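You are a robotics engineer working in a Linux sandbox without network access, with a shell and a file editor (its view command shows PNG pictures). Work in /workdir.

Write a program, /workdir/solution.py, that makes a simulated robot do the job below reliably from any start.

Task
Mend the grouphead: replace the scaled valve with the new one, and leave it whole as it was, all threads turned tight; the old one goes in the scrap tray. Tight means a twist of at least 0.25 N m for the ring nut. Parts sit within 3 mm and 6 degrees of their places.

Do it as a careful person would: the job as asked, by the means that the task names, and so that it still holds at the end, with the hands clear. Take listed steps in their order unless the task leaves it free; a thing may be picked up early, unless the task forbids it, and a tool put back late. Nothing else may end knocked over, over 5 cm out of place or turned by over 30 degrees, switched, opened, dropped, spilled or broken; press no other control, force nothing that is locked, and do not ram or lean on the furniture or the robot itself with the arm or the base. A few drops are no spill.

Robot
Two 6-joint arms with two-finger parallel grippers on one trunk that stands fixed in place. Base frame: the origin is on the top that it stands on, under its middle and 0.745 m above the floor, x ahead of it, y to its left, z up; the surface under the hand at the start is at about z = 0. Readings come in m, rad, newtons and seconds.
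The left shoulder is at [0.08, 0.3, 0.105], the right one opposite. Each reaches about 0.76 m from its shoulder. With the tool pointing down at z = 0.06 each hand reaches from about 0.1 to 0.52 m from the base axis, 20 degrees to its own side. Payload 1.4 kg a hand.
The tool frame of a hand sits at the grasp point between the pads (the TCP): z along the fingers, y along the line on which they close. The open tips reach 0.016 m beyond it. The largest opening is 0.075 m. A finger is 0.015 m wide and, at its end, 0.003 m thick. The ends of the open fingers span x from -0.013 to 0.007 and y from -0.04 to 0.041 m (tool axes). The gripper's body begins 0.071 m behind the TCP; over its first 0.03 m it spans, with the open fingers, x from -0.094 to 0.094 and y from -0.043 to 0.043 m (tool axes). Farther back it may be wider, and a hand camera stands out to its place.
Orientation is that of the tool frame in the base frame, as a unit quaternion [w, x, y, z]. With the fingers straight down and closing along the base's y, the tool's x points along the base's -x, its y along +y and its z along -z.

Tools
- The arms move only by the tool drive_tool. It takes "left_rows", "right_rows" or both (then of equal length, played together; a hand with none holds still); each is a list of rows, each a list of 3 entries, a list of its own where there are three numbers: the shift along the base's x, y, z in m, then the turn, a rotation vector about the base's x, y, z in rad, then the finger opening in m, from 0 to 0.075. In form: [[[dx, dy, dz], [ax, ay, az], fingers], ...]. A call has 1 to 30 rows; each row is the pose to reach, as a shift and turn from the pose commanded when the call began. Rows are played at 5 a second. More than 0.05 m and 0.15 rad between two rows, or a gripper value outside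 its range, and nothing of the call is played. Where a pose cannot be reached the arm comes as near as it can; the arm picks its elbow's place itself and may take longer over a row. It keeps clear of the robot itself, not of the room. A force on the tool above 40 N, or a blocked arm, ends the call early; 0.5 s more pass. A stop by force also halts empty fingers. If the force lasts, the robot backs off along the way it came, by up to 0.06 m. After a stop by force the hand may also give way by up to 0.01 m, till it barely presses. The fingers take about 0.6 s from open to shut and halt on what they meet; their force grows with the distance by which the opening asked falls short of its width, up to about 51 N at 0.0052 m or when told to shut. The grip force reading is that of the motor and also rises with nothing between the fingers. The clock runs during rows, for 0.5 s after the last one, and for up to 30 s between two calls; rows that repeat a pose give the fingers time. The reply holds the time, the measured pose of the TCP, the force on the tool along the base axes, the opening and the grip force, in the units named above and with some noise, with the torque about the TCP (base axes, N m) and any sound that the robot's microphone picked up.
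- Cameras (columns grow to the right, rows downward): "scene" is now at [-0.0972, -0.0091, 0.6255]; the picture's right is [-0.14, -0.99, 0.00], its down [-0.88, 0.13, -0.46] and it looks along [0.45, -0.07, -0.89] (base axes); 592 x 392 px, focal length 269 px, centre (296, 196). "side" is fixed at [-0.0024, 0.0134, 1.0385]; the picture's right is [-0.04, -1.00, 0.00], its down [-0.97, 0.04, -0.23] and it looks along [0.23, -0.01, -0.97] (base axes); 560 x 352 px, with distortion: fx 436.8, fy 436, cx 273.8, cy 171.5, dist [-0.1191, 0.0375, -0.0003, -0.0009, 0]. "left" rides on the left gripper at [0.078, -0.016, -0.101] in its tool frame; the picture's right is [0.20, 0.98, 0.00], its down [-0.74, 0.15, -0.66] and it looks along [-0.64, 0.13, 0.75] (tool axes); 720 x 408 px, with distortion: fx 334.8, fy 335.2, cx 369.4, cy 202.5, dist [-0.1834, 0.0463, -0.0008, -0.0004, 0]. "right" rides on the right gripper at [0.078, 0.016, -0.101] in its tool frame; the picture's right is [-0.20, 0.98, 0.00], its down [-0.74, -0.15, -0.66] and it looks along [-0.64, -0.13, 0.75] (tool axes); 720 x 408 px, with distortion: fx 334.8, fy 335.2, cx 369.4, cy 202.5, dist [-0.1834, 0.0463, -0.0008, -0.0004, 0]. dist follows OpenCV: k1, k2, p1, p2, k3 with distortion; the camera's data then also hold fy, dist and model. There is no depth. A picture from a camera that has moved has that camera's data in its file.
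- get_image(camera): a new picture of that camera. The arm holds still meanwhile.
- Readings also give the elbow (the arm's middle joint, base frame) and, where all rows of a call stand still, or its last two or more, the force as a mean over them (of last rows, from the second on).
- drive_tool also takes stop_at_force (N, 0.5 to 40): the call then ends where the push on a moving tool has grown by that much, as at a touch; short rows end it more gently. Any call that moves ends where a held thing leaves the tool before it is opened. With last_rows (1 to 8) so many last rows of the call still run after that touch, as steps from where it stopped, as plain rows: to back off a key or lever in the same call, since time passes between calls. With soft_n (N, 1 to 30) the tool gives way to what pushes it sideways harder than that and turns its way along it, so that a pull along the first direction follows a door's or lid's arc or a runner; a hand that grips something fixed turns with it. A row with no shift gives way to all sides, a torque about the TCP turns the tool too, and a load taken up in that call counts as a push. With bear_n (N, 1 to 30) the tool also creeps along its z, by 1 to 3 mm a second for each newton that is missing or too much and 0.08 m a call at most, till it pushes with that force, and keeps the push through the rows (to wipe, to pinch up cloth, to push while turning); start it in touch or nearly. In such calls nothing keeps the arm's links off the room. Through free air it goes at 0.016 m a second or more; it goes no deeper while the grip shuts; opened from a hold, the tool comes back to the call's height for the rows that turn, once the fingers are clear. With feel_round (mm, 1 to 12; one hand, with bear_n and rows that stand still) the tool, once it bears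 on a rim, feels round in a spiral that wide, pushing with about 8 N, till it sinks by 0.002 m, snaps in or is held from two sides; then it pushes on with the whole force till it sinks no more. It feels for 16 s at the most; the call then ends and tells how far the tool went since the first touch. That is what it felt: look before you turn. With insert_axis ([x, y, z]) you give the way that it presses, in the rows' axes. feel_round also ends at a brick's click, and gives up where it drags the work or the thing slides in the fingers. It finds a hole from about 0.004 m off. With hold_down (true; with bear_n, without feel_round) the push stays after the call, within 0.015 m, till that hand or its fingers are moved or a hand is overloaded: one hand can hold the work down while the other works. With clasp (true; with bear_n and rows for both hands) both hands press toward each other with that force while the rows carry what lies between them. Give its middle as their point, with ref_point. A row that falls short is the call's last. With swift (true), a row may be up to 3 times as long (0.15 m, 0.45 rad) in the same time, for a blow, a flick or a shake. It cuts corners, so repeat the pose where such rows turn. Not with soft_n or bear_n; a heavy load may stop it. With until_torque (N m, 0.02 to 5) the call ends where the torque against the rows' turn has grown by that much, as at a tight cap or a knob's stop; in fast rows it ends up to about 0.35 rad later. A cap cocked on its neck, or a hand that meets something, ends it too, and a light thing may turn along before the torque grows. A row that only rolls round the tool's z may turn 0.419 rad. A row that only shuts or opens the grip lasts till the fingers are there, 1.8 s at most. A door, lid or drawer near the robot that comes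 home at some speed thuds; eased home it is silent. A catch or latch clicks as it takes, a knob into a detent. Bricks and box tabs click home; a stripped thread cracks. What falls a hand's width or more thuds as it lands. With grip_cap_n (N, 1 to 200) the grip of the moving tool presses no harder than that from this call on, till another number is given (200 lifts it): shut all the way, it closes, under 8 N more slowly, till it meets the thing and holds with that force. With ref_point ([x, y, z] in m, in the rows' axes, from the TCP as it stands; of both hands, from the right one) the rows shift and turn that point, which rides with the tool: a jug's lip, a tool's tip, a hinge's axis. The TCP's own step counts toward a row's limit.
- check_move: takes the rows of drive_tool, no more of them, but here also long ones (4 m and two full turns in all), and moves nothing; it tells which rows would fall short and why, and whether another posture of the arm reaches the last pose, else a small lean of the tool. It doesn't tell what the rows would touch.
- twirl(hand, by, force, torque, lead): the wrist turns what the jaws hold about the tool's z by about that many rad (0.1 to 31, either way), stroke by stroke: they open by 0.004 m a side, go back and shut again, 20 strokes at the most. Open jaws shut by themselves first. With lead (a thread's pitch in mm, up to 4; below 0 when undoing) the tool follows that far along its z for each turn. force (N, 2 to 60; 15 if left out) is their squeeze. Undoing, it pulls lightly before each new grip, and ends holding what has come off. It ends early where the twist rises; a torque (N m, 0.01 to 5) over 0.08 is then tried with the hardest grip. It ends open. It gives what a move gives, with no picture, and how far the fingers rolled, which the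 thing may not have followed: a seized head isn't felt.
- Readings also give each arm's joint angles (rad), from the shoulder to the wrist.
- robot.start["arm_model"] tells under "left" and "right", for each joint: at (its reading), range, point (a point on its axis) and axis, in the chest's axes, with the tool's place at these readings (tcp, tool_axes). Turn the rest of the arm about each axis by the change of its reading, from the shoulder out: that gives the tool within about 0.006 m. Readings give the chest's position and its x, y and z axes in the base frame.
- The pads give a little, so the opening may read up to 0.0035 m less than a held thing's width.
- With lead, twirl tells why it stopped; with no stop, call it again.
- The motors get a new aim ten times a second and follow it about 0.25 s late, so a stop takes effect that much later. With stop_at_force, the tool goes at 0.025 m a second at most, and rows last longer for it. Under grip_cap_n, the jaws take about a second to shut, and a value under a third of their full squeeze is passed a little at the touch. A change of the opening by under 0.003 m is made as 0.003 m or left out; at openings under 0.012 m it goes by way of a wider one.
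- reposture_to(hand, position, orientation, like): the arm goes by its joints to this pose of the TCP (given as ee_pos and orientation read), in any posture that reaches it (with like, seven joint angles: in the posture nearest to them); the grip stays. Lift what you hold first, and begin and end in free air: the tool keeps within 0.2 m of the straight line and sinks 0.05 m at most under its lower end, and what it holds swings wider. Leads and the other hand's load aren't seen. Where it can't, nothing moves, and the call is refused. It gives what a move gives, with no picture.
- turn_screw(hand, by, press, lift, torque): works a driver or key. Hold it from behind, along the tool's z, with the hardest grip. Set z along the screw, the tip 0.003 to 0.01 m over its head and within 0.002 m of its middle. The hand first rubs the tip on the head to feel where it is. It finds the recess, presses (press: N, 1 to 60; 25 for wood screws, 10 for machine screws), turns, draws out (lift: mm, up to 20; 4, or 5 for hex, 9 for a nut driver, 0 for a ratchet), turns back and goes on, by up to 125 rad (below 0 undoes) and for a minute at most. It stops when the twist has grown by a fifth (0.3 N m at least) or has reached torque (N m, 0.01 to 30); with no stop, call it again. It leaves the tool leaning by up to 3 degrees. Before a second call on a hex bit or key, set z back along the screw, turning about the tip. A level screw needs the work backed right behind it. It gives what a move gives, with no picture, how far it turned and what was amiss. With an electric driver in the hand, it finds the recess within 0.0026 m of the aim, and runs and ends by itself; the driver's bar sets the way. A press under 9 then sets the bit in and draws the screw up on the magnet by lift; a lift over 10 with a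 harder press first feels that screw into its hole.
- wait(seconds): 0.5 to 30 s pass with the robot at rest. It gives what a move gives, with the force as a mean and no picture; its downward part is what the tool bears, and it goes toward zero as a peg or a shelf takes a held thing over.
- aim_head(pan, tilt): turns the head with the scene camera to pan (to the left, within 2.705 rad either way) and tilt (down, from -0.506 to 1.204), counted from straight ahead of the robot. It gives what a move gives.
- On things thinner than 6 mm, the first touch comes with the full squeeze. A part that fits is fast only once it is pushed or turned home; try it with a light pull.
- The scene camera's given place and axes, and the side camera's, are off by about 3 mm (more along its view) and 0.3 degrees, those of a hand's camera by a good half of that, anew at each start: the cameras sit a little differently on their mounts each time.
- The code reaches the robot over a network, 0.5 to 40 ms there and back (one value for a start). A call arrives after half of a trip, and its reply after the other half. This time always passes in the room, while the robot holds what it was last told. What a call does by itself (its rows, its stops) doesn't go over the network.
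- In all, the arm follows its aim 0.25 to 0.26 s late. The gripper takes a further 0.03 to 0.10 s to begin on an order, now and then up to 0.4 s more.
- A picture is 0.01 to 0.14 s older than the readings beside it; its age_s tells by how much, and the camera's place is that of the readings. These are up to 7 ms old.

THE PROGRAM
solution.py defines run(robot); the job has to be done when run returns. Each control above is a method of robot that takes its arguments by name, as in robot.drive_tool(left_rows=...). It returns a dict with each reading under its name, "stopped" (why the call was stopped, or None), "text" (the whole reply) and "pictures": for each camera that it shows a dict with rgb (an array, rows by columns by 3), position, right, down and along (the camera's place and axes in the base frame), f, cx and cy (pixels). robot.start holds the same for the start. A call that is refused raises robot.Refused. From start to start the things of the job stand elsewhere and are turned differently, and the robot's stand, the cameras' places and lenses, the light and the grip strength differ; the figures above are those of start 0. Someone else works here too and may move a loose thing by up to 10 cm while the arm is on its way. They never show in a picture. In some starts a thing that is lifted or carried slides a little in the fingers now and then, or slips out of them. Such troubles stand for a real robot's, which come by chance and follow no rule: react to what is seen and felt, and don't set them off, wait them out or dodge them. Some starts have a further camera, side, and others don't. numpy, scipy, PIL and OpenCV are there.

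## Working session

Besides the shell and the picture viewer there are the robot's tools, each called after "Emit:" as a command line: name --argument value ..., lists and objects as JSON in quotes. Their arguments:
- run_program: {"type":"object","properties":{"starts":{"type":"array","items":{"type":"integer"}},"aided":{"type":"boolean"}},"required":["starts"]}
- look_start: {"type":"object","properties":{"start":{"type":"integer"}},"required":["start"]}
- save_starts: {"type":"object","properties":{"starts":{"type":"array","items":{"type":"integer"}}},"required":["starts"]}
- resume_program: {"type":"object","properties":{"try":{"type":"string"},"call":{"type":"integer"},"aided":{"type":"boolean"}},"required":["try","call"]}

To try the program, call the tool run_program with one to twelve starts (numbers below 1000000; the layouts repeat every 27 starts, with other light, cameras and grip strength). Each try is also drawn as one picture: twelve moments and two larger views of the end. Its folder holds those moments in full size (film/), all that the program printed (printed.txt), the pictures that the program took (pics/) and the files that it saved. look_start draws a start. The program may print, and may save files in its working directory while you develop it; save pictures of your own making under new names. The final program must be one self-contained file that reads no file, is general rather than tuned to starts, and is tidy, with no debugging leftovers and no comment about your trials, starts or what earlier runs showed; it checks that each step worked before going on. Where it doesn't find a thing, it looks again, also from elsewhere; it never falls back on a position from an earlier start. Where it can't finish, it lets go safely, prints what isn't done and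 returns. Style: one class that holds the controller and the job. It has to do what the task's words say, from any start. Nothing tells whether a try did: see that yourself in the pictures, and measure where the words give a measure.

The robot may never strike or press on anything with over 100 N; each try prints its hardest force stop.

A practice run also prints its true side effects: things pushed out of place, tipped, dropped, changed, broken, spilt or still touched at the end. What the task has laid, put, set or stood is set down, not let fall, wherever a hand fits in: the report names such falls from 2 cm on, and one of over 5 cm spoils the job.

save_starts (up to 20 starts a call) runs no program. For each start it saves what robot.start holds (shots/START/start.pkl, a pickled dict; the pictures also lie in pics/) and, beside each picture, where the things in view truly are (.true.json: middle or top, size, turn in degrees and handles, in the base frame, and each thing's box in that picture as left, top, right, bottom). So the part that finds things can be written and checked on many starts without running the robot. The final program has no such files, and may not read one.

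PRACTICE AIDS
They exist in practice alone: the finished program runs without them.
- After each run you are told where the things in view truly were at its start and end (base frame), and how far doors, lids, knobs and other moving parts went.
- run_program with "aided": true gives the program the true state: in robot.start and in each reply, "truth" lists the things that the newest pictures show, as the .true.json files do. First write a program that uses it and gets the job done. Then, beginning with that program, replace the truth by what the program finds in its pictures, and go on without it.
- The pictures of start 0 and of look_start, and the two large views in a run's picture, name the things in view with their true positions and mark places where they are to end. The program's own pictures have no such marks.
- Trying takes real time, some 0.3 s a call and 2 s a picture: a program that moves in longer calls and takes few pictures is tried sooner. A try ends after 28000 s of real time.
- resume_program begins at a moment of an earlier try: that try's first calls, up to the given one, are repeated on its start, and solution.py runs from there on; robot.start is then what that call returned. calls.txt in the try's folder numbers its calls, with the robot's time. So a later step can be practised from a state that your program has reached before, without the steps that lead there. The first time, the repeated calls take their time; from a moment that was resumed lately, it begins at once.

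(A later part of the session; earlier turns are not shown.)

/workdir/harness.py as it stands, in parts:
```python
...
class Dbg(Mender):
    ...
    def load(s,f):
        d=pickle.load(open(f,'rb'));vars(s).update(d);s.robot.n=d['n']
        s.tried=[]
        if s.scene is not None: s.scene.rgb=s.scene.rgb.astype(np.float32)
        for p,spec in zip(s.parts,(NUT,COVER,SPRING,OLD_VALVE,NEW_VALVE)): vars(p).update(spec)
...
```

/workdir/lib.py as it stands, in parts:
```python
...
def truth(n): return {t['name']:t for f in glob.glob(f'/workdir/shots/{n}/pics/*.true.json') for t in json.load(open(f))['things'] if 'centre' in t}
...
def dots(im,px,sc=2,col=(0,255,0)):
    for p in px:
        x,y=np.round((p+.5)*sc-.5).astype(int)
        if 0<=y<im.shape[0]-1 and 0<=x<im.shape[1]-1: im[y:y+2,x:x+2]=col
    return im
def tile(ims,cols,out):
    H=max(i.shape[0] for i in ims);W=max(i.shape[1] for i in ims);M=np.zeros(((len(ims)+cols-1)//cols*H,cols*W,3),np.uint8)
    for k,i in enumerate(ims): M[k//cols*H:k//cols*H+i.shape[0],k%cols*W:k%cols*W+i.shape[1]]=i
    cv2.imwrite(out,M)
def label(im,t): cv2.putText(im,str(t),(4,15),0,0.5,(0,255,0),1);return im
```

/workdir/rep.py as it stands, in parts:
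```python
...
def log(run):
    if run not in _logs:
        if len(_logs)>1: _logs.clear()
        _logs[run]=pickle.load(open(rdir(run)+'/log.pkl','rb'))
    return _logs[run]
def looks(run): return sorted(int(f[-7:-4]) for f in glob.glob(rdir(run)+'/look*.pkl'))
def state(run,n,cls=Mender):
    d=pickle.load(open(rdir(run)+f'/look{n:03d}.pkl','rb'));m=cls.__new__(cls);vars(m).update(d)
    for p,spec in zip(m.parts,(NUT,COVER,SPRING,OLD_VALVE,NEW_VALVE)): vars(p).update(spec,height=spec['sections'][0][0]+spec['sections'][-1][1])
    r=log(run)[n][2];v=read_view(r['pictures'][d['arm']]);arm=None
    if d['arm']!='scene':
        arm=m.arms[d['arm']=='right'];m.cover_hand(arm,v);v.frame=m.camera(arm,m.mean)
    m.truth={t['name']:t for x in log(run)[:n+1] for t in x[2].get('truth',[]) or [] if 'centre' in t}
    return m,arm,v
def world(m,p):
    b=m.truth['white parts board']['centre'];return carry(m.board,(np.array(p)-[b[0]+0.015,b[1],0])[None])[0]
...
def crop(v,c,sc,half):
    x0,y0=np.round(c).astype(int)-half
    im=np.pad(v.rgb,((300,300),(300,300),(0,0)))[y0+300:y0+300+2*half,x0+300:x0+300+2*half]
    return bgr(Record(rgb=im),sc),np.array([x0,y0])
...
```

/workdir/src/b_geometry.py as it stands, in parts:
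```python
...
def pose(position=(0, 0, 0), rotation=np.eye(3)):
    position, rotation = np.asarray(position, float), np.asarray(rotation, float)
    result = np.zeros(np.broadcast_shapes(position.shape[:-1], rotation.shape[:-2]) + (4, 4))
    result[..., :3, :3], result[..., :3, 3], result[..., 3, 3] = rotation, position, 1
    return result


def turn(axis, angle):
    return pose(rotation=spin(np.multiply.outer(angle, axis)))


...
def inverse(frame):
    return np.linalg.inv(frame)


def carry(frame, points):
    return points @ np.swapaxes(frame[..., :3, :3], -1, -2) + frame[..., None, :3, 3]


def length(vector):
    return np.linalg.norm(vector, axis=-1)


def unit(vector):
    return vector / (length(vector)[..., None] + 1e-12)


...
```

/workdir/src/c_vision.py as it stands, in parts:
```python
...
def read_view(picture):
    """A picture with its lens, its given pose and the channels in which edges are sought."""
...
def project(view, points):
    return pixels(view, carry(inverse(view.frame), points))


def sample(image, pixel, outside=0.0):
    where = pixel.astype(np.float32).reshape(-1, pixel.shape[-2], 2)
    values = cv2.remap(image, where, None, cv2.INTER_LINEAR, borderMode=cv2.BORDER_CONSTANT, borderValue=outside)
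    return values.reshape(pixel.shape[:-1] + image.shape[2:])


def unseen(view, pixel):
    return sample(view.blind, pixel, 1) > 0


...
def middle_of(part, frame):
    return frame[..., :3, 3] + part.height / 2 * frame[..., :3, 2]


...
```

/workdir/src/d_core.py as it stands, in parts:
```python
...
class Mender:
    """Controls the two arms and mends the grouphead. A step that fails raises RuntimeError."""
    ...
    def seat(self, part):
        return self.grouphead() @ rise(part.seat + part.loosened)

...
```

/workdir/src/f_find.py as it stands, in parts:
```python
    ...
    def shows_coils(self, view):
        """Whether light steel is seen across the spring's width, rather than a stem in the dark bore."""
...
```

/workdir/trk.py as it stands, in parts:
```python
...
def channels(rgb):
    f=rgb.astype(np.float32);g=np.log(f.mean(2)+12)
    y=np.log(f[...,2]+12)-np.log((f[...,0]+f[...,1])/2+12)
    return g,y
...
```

View /workdir/v1.png

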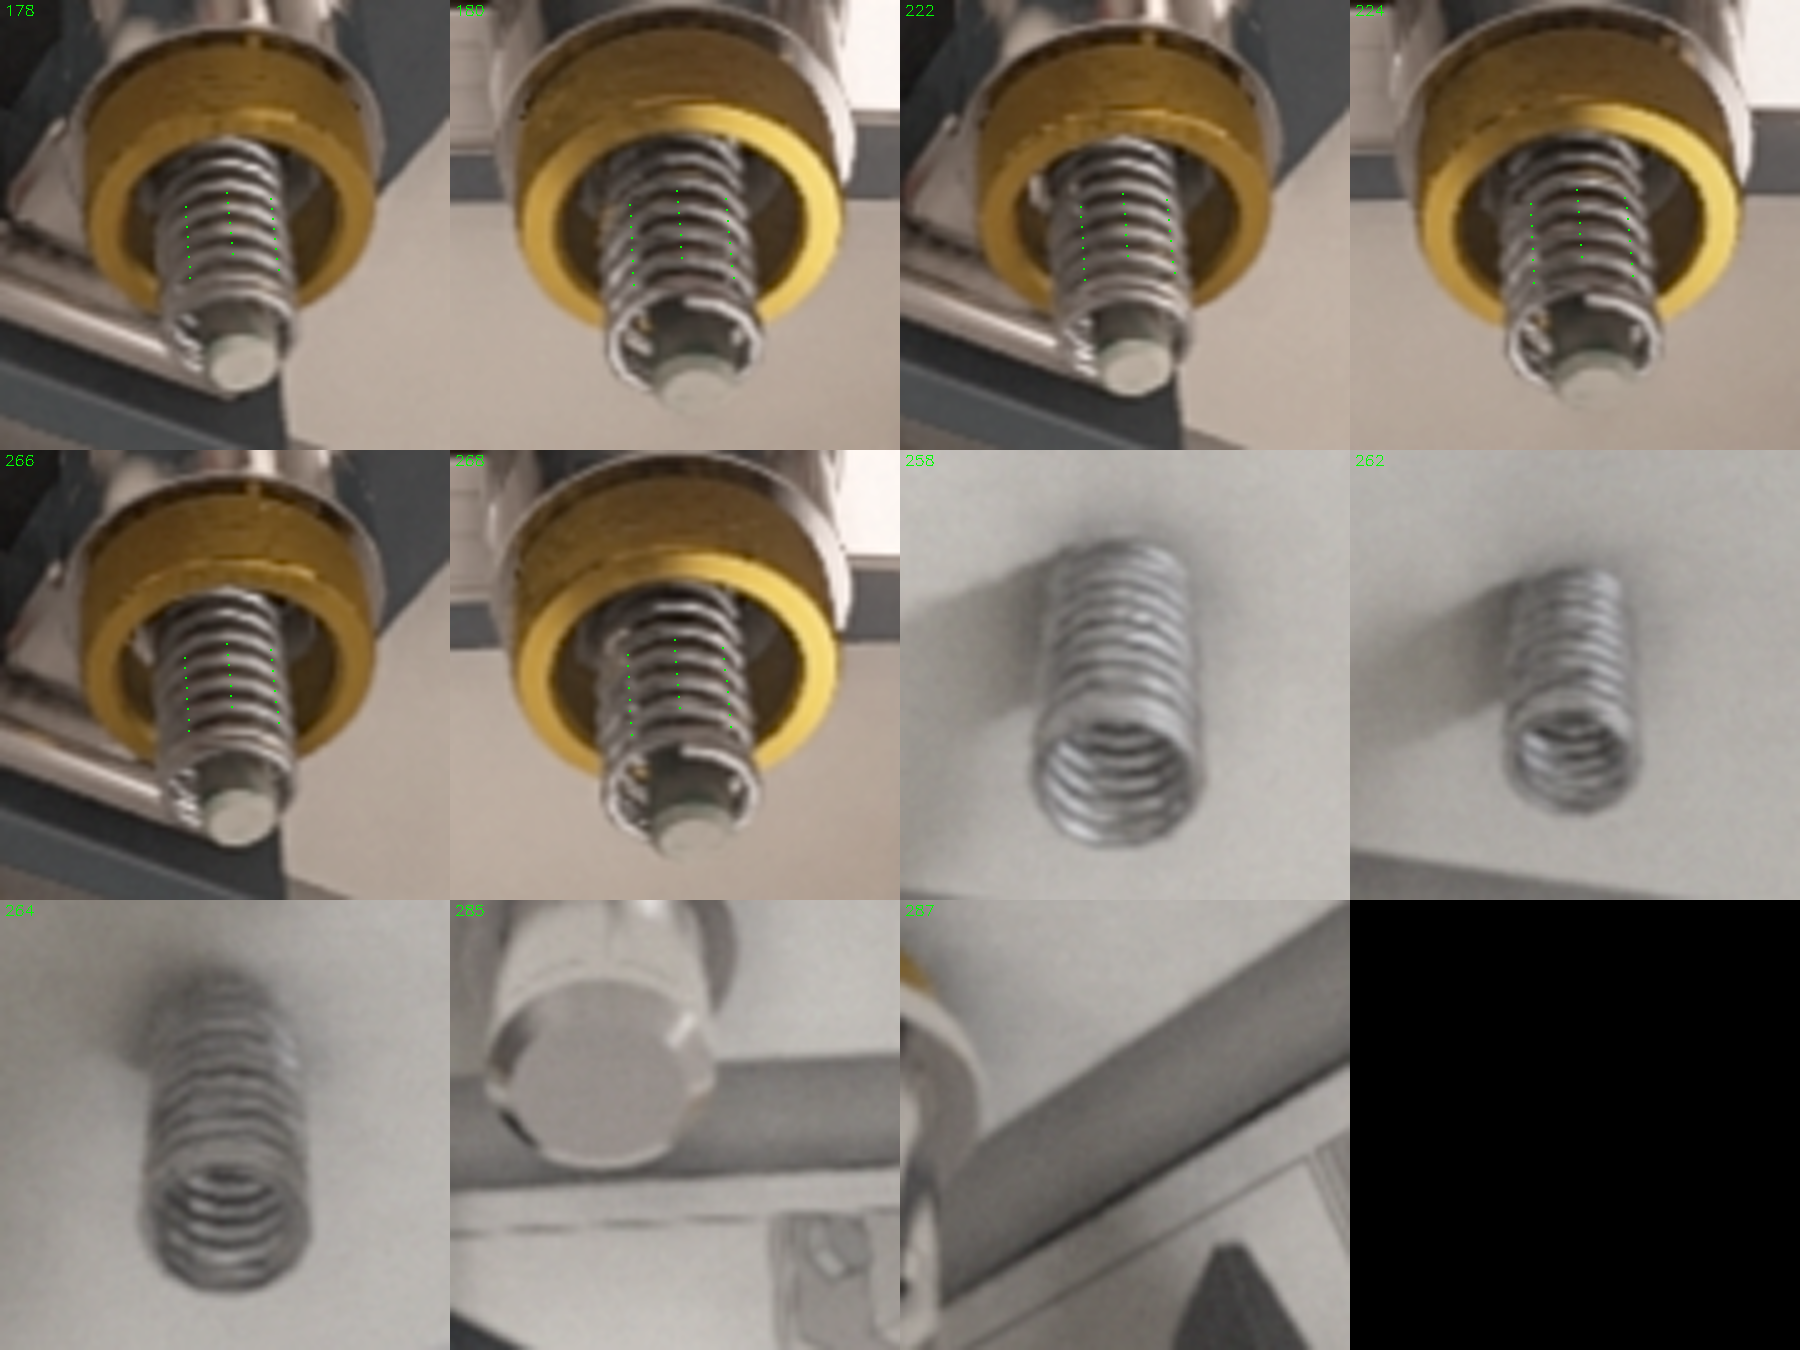

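```bash
cd /workdir; df -h . | tail -1; cat > t3.py <<'E'
from rep import *
import re
D=[]
for f in sorted(glob.glob('runs/02[4569]_start*/dbg.txt')):
    run=tuple(map(int,re.findall(r'(\d+)_start(\d+)',f)[0]))
    T=open(f).read().split('\n');want={}
    for l in T:
        w=l.split()
        if l.startswith((' on_stack',' near',' confirm')) and 'valve spring' in l or l.startswith(' on_stack') and ('new valve' in l or 'scaled' in l):
            n=int(w[1]);ls=[k for k in looks(run) if k<=n]
            for k in ls[-(1 if 'views 1' in l or 'confirm' in l else 2):]: want.setdefault(k,l)
        if l.startswith('== step') and ('take_off valve spring' in l or 'scrap' in l):
            want.setdefault([k for k in looks(run) if k>int(w[2])][0],l)
    for n,l in sorted(want.items()):
        m,arm,v=state(run,n)
        if arm is None or 'valve spring' not in m.truth: continue
        t=m.truth['valve spring'];c=world(m,t['centre'])
        m.scene=None
        D.append(dict(run=run,n=n,l=l,pic=log(run)[n][2]['pictures'][arm.name],blind=np.packbits(v.blind),frame=v.frame,m=pickle.dumps({k:x for k,x in vars(m).items() if k!='truth'}),c=c,tilt=t['tilt'],t=t))
pickle.dump(D,open('springs.pkl','wb'));print(len(D));print(D[0]['t'])
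E
time python t3.py
```

```text
/dev/vda        252G  9.6G   72G  12% /
598
{'name': 'valve spring', 'centre': [0.35, 0.125, 0.098], 'size': [0.017, 0.016, 0.038], 'yaw': -90.0, 'tilt': 0, 'foot_top_z': [0.079, 0.117]}
real	0m28.900s
user	0m18.280s
sys	0m3.905s
```

```bash
cd /workdir; cat > sp.py <<'E'
from rep import *
D=pickle.load(open('springs.pkl','rb'))
def get(d):
    m=Mender.__new__(Mender);vars(m).update(pickle.loads(d['m']))
    for p,spec in zip(m.parts,(NUT,COVER,SPRING,OLD_VALVE,NEW_VALVE)): vars(p).update(spec)
    v=read_view(d['pic']);v.frame=d['frame'];v.blind=np.unpackbits(d['blind'])[:v.blind.size].reshape(v.blind.shape)
    return m,v
def lines(v,frame,lo,hi,angs=(-0.7,0,0.7),r=0.0072):
    x,y,_=(inverse(frame)@v.frame)[:3,3];h=np.arange(lo,hi,0.0003)
    px=project(v,carry(frame@turn(Z,np.arctan2(y,x)+np.array(angs)),np.outer(h,Z)+r*X))
    return h,px
def spec(v,frame,lo,hi,P,**k):
    h,px=lines(v,frame,lo,hi,**k);g=sample(v.channels[DARK],px);w=np.hanning(len(h));w/=w.sum()
    g=g-(g@w)[:,None]
    return 2*(g*w)@np.exp(2j*np.pi*np.outer(h,1/P)),px
E
cat > t4.py <<'E'
from sp import *
P=np.arange(0.002,0.007,0.0002);acc=[];acc2=[]
for d in D:
    m,v=get(d)
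    if length(d['c']-middle_of(m.spring,m.seat(m.spring)))<0.004 and m.spring.fitted and not m.cover.fitted:
        s,px=spec(v,m.seat(m.spring),0.018,0.036,P)
        if not unseen(v,px).any(): acc.append(np.abs(s).mean(0))
    elif 'confirm' in d['l'] and d['tilt']<3:
        s,px=spec(v,pose(d['c']-0.019*Z),0.004,0.034,P);acc2.append(np.abs(s).mean(0))
print(len(acc),len(acc2));print(np.c_[P*1000,np.mean(acc,0),np.mean(acc2,0)].T.round(3))
E
python t4.py
```

```text
95 60
[[2.    2.2   2.4   2.6   2.8   3.    3.2   3.4   3.6   3.8   4.    4.2   4.4   4.6   4.8   5.    5.2   5.4   5.6   5.8   6.    6.2   6.4   6.6   6.8  ]
 [0.013 0.015 0.016 0.019 0.021 0.041 0.092 0.15  0.2   0.234 0.249 0.25  0.238 0.219 0.196 0.172 0.148 0.126 0.107 0.091 0.079 0.069 0.063 0.058 0.056]
 [0.017 0.016 0.013 0.011 0.011 0.013 0.015 0.037 0.089 0.14  0.167 0.167 0.145 0.114 0.082 0.057 0.041 0.033 0.031 0.03  0.029 0.029 0.028 0.028 0.028]]
```

```bash
cd /workdir; cat > t4.py <<'E'
from sp import *
P=np.array([0.0041]);R=[]
for d in D:
    m,v=get(d)
    if m.cover.fitted or m.nut.fitted: continue
    seat=m.seat(m.spring);off=length(d['c']-middle_of(m.spring,seat))
    if 0.004<off<0.04: continue
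    if any(a.held is not None for a in m.arms): continue
    s,px=spec(v,seat,0.017,0.036,P)
    if unseen(v,px).any() or not d['l'].startswith((' on_stack','== ')): continue
    a=np.abs(s[:,0]);e=v.frame[:3,3]-middle_of(m.spring,seat)
    R.append((off<0.004,a.min(),np.median(a),a[1],abs(s[:,0].mean()),m.shows_coils(v),np.degrees(np.arccos(unit(e)[2])),length(px[1,-1]-px[1,0])/19*4.1,d['run'][0],d['run'][1],d['n']))
R=np.array(R,float);np.set_printoptions(precision=3)
pos,neg=R[R[:,0]==1],R[R[:,0]==0];print(len(pos),len(neg),'old fn',(pos[:,5]==0).sum(),'old fp',(neg[:,5]==1).sum())
for k in (1,2,3,4): print(k,'pos',np.sort(pos[:,k])[:8],'neg',np.sort(neg[:,k])[-6:])
print(pos[np.argsort(pos[:,2])[:8],1:])
E
python t4.py
```

```text
121 185 old fn 10 old fp 0
1 pos [0.01  0.014 0.016 0.018 0.023 0.031 0.032 0.034] neg [0.028 0.031 0.036 0.098 0.104 0.163]
2 pos [0.022 0.045 0.071 0.079 0.084 0.084 0.088 0.091] neg [0.063 0.081 0.085 0.108 0.167 0.175]
3 pos [0.101 0.114 0.125 0.131 0.148 0.159 0.162 0.17 ] neg [0.05  0.068 0.078 0.119 0.21  0.223]
4 pos [0.028 0.033 0.034 0.034 0.037 0.038 0.041 0.042] neg [0.053 0.055 0.06  0.088 0.093 0.097]
[[  0.016   0.022   0.125   0.034   1.     27.493   3.584  25.    125.    226.   ]
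 [  0.014   0.045   0.101   0.028   1.     27.627   3.669  25.    125.    119.   ]
 [  0.034   0.071   0.162   0.064   1.     32.014   4.298  26.    121.    123.   ]
 [  0.076   0.079   0.159   0.062   1.     33.003   4.139  25.    125.    230.   ]
 [  0.057   0.084   0.178   0.057   1.     27.493   3.619  26.    136.    117.   ]
 [  0.074   0.084   0.229   0.101   1.     32.416   4.38   25.    112.    220.   ]
 [  0.07    0.088   0.249   0.112   1.     27.487   3.628  26.    136.    242.   ]
 [  0.018   0.091   0.204   0.034   1.     30.104   4.043  29.    161.    340.   ]]
```

```bash
cd /workdir; cat >> t4.py <<'E'
ims=[]
sel=np.vstack([neg[np.argsort(-neg[:,3])[:6]],pos[np.argsort(pos[:,3])[:2]],pos[pos[:,5]==0][:4]])
for r in sel:
    d=[d for d in D if d['run']==(r[8],r[9]) and d['n']==r[10]][0];m,v=get(d)
    s,px=spec(v,m.seat(m.spring),0.017,0.036,P)
    im,o=crop(v,px[1,30],5,40);dots(im,px.reshape(-1,2)[::6]-o,5);ims.append(label(im,f"{d['run']} {d['n']} {np.abs(s[:,0]).round(2)}"))
tile(ims,4,'v1.png')
E
python t4.py >/dev/null
```

```text
(no output)
```

View /workdir/v1.png

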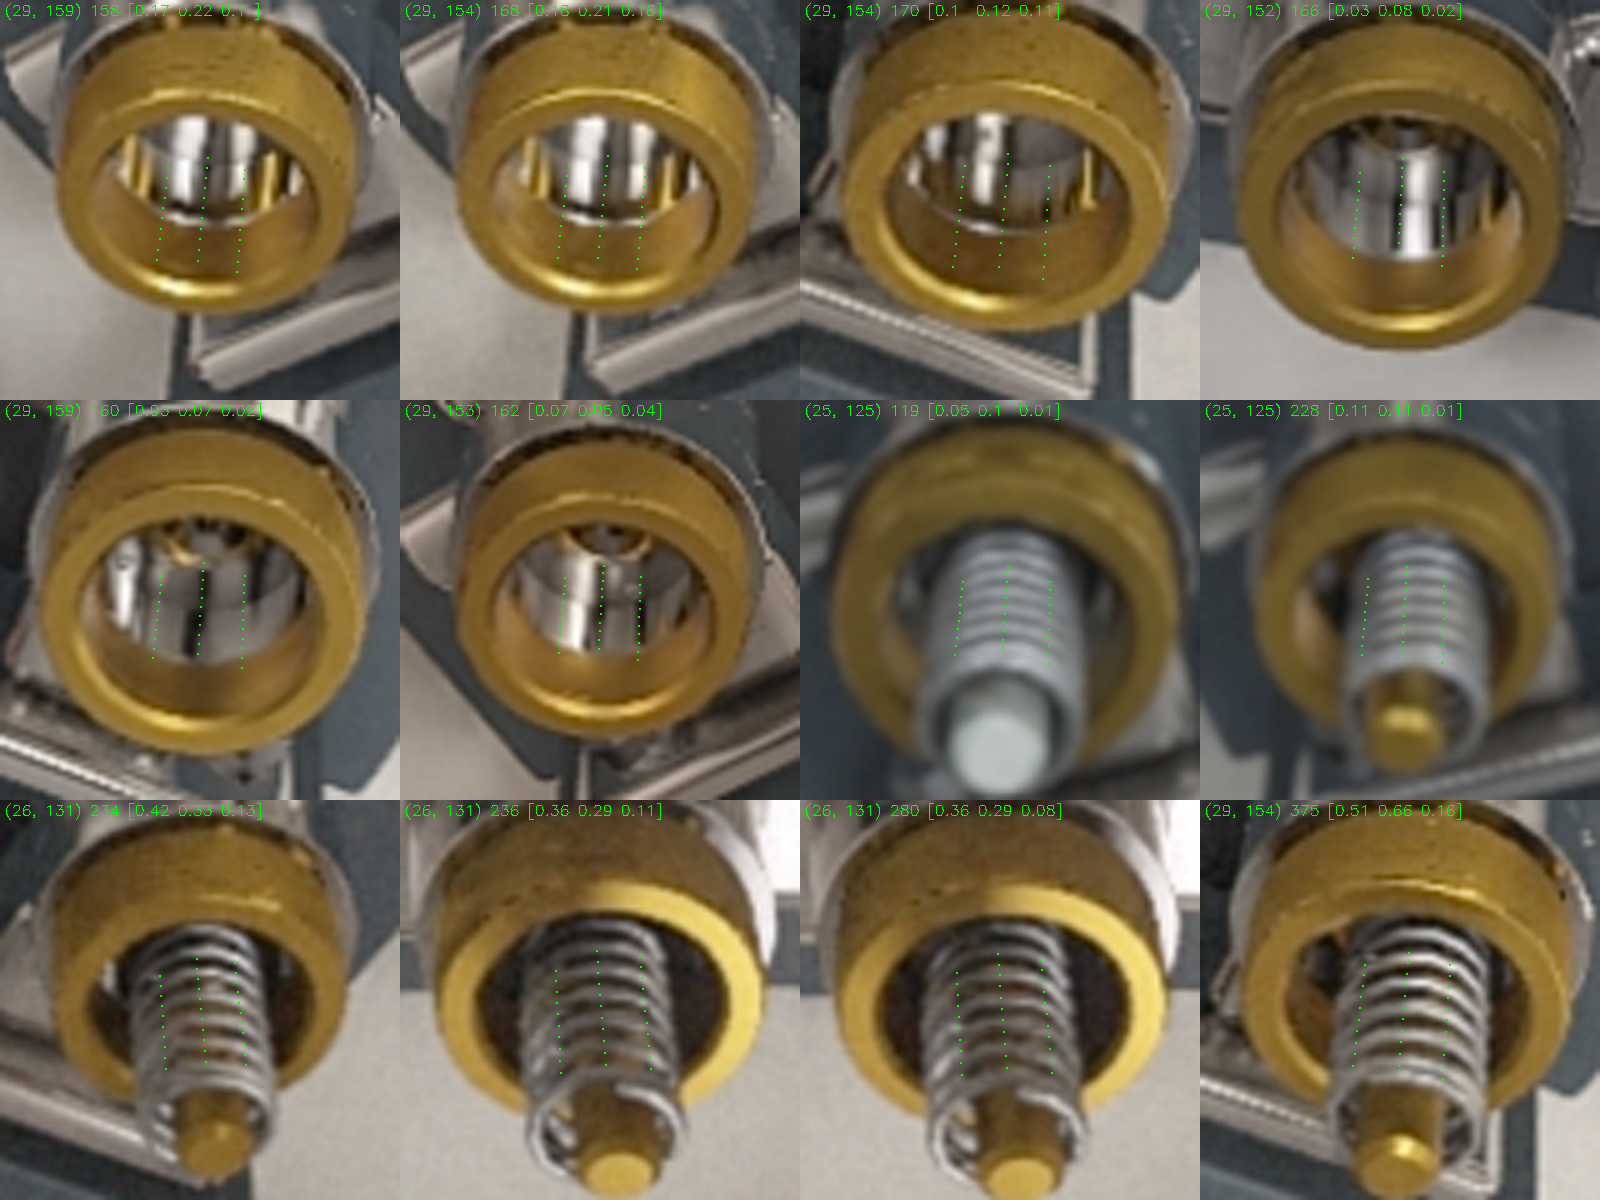

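```bash
cd /workdir; ls; wc -l src/*.py built.py; diff -r src old/src_028 && echo same; cat solution.py | head -20; cat sp.py; cat t4.py
```

```text
__pycache__
build.py
built.py
cal.py
coils.pkl
coils2.pkl
crop.py
dev.py
dev2.py
dev_stub.py
dry.py
e1.py
e2.py
e3.py
e4.py
e5.py
ed.py
f105.pkl
faults.py
faults_stub.py
grid.py
harness.py
kin.py
lib.py
mont.py
o.png
old
pics
rep.py
replay.py
runs
shots
show.sh
solution.py
sp.py
springs.pkl
src
start0
t.py
t1.py
t10.py
t11.py
t12.py
t13.py
t14.py
t2.py
t3.py
t4.py
t5.py
t6.py
t7.py
t8.py
t9.py
tmp
trk.py
v1.png
vis.py
    86 src/a_head.py
   153 src/b_geometry.py
   246 src/c_vision.py
   345 src/d_core.py
   242 src/e_look.py
   172 src/f_find.py
   251 src/g_handle.py
   221 src/h_job.py
  1716 built.py
  3432 total
same
import sys;sys.path.insert(0,'/workdir')
from faults import *
A=[('lift','put_in',p) for p in (NV,SP,C,N)]
NEG=[('neg','put_in',p) for p in (NV,SP,C,N)]
B=[('lift','take_off',p) for p in (SP,C,N)]+[('lift','scrap',OV)]
T={152:A+NEG,153:A+NEG,154:A+NEG,156:A+NEG,159:A+NEG,160:A,161:A,164:A,
155:B+[('carry','put_in',C)],157:B+[('carry','put_in',N),('high','put_in',C)],158:B+[('carry','put_in',C),('high','put_in',SP)],162:B+[('high','put_in',C),('carry','put_in',NV)]}
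def run(robot): go(robot,T)
from rep import *
D=pickle.load(open('springs.pkl','rb'))
def get(d):
    m=Mender.__new__(Mender);vars(m).update(pickle.loads(d['m']))
    for p,spec in zip(m.parts,(NUT,COVER,SPRING,OLD_VALVE,NEW_VALVE)): vars(p).update(spec)
    v=read_view(d['pic']);v.frame=d['frame'];v.blind=np.unpackbits(d['blind'])[:v.blind.size].reshape(v.blind.shape)
    return m,v
def lines(v,frame,lo,hi,angs=(-0.7,0,0.7),r=0.0072):
    x,y,_=(inverse(frame)@v.frame)[:3,3];h=np.arange(lo,hi,0.0003)
    px=project(v,carry(frame@turn(Z,np.arctan2(y,x)+np.array(angs)),np.outer(h,Z)+r*X))
    return h,px
def spec(v,frame,lo,hi,P,**k):
    h,px=lines(v,frame,lo,hi,**k);g=sample(v.channels[DARK],px);w=np.hanning(len(h));w/=w.sum()
    g=g-(g@w)[:,None]
    return 2*(g*w)@np.exp(2j*np.pi*np.outer(h,1/P)),px
from sp import *
P=np.array([0.0041]);R=[]
for d in D:
    m,v=get(d)
    if m.cover.fitted or m.nut.fitted: continue
    seat=m.seat(m.spring);off=length(d['c']-middle_of(m.spring,seat))
    if 0.004<off<0.04: continue
    if any(a.held is not None for a in m.arms): continue
    s,px=spec(v,seat,0.017,0.036,P)
    if unseen(v,px).any() or not d['l'].startswith((' on_stack','== ')): continue
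    a=np.abs(s[:,0]);e=v.frame[:3,3]-middle_of(m.spring,seat)
    R.append((off<0.004,a.min(),np.median(a),a[1],abs(s[:,0].mean()),m.shows_coils(v),np.degrees(np.arccos(unit(e)[2])),length(px[1,-1]-px[1,0])/19*4.1,d['run'][0],d['run'][1],d['n']))
R=np.array(R,float);np.set_printoptions(precision=3)
pos,neg=R[R[:,0]==1],R[R[:,0]==0];print(len(pos),len(neg),'old fn',(pos[:,5]==0).sum(),'old fp',(neg[:,5]==1).sum())
for k in (1,2,3,4): print(k,'pos',np.sort(pos[:,k])[:8],'neg',np.sort(neg[:,k])[-6:])
print(pos[np.argsort(pos[:,2])[:8],1:])
ims=[]
sel=np.vstack([neg[np.argsort(-neg[:,3])[:6]],pos[np.argsort(pos[:,3])[:2]],pos[pos[:,5]==0][:4]])
for r in sel:
    d=[d for d in D if d['run']==(r[8],r[9]) and d['n']==r[10]][0];m,v=get(d)
    s,px=spec(v,m.seat(m.spring),0.017,0.036,P)
    im,o=crop(v,px[1,30],5,40);dots(im,px.reshape(-1,2)[::6]-o,5);ims.append(label(im,f"{d['run']} {d['n']} {np.abs(s[:,0]).round(2)}"))
tile(ims,4,'v1.png')
```

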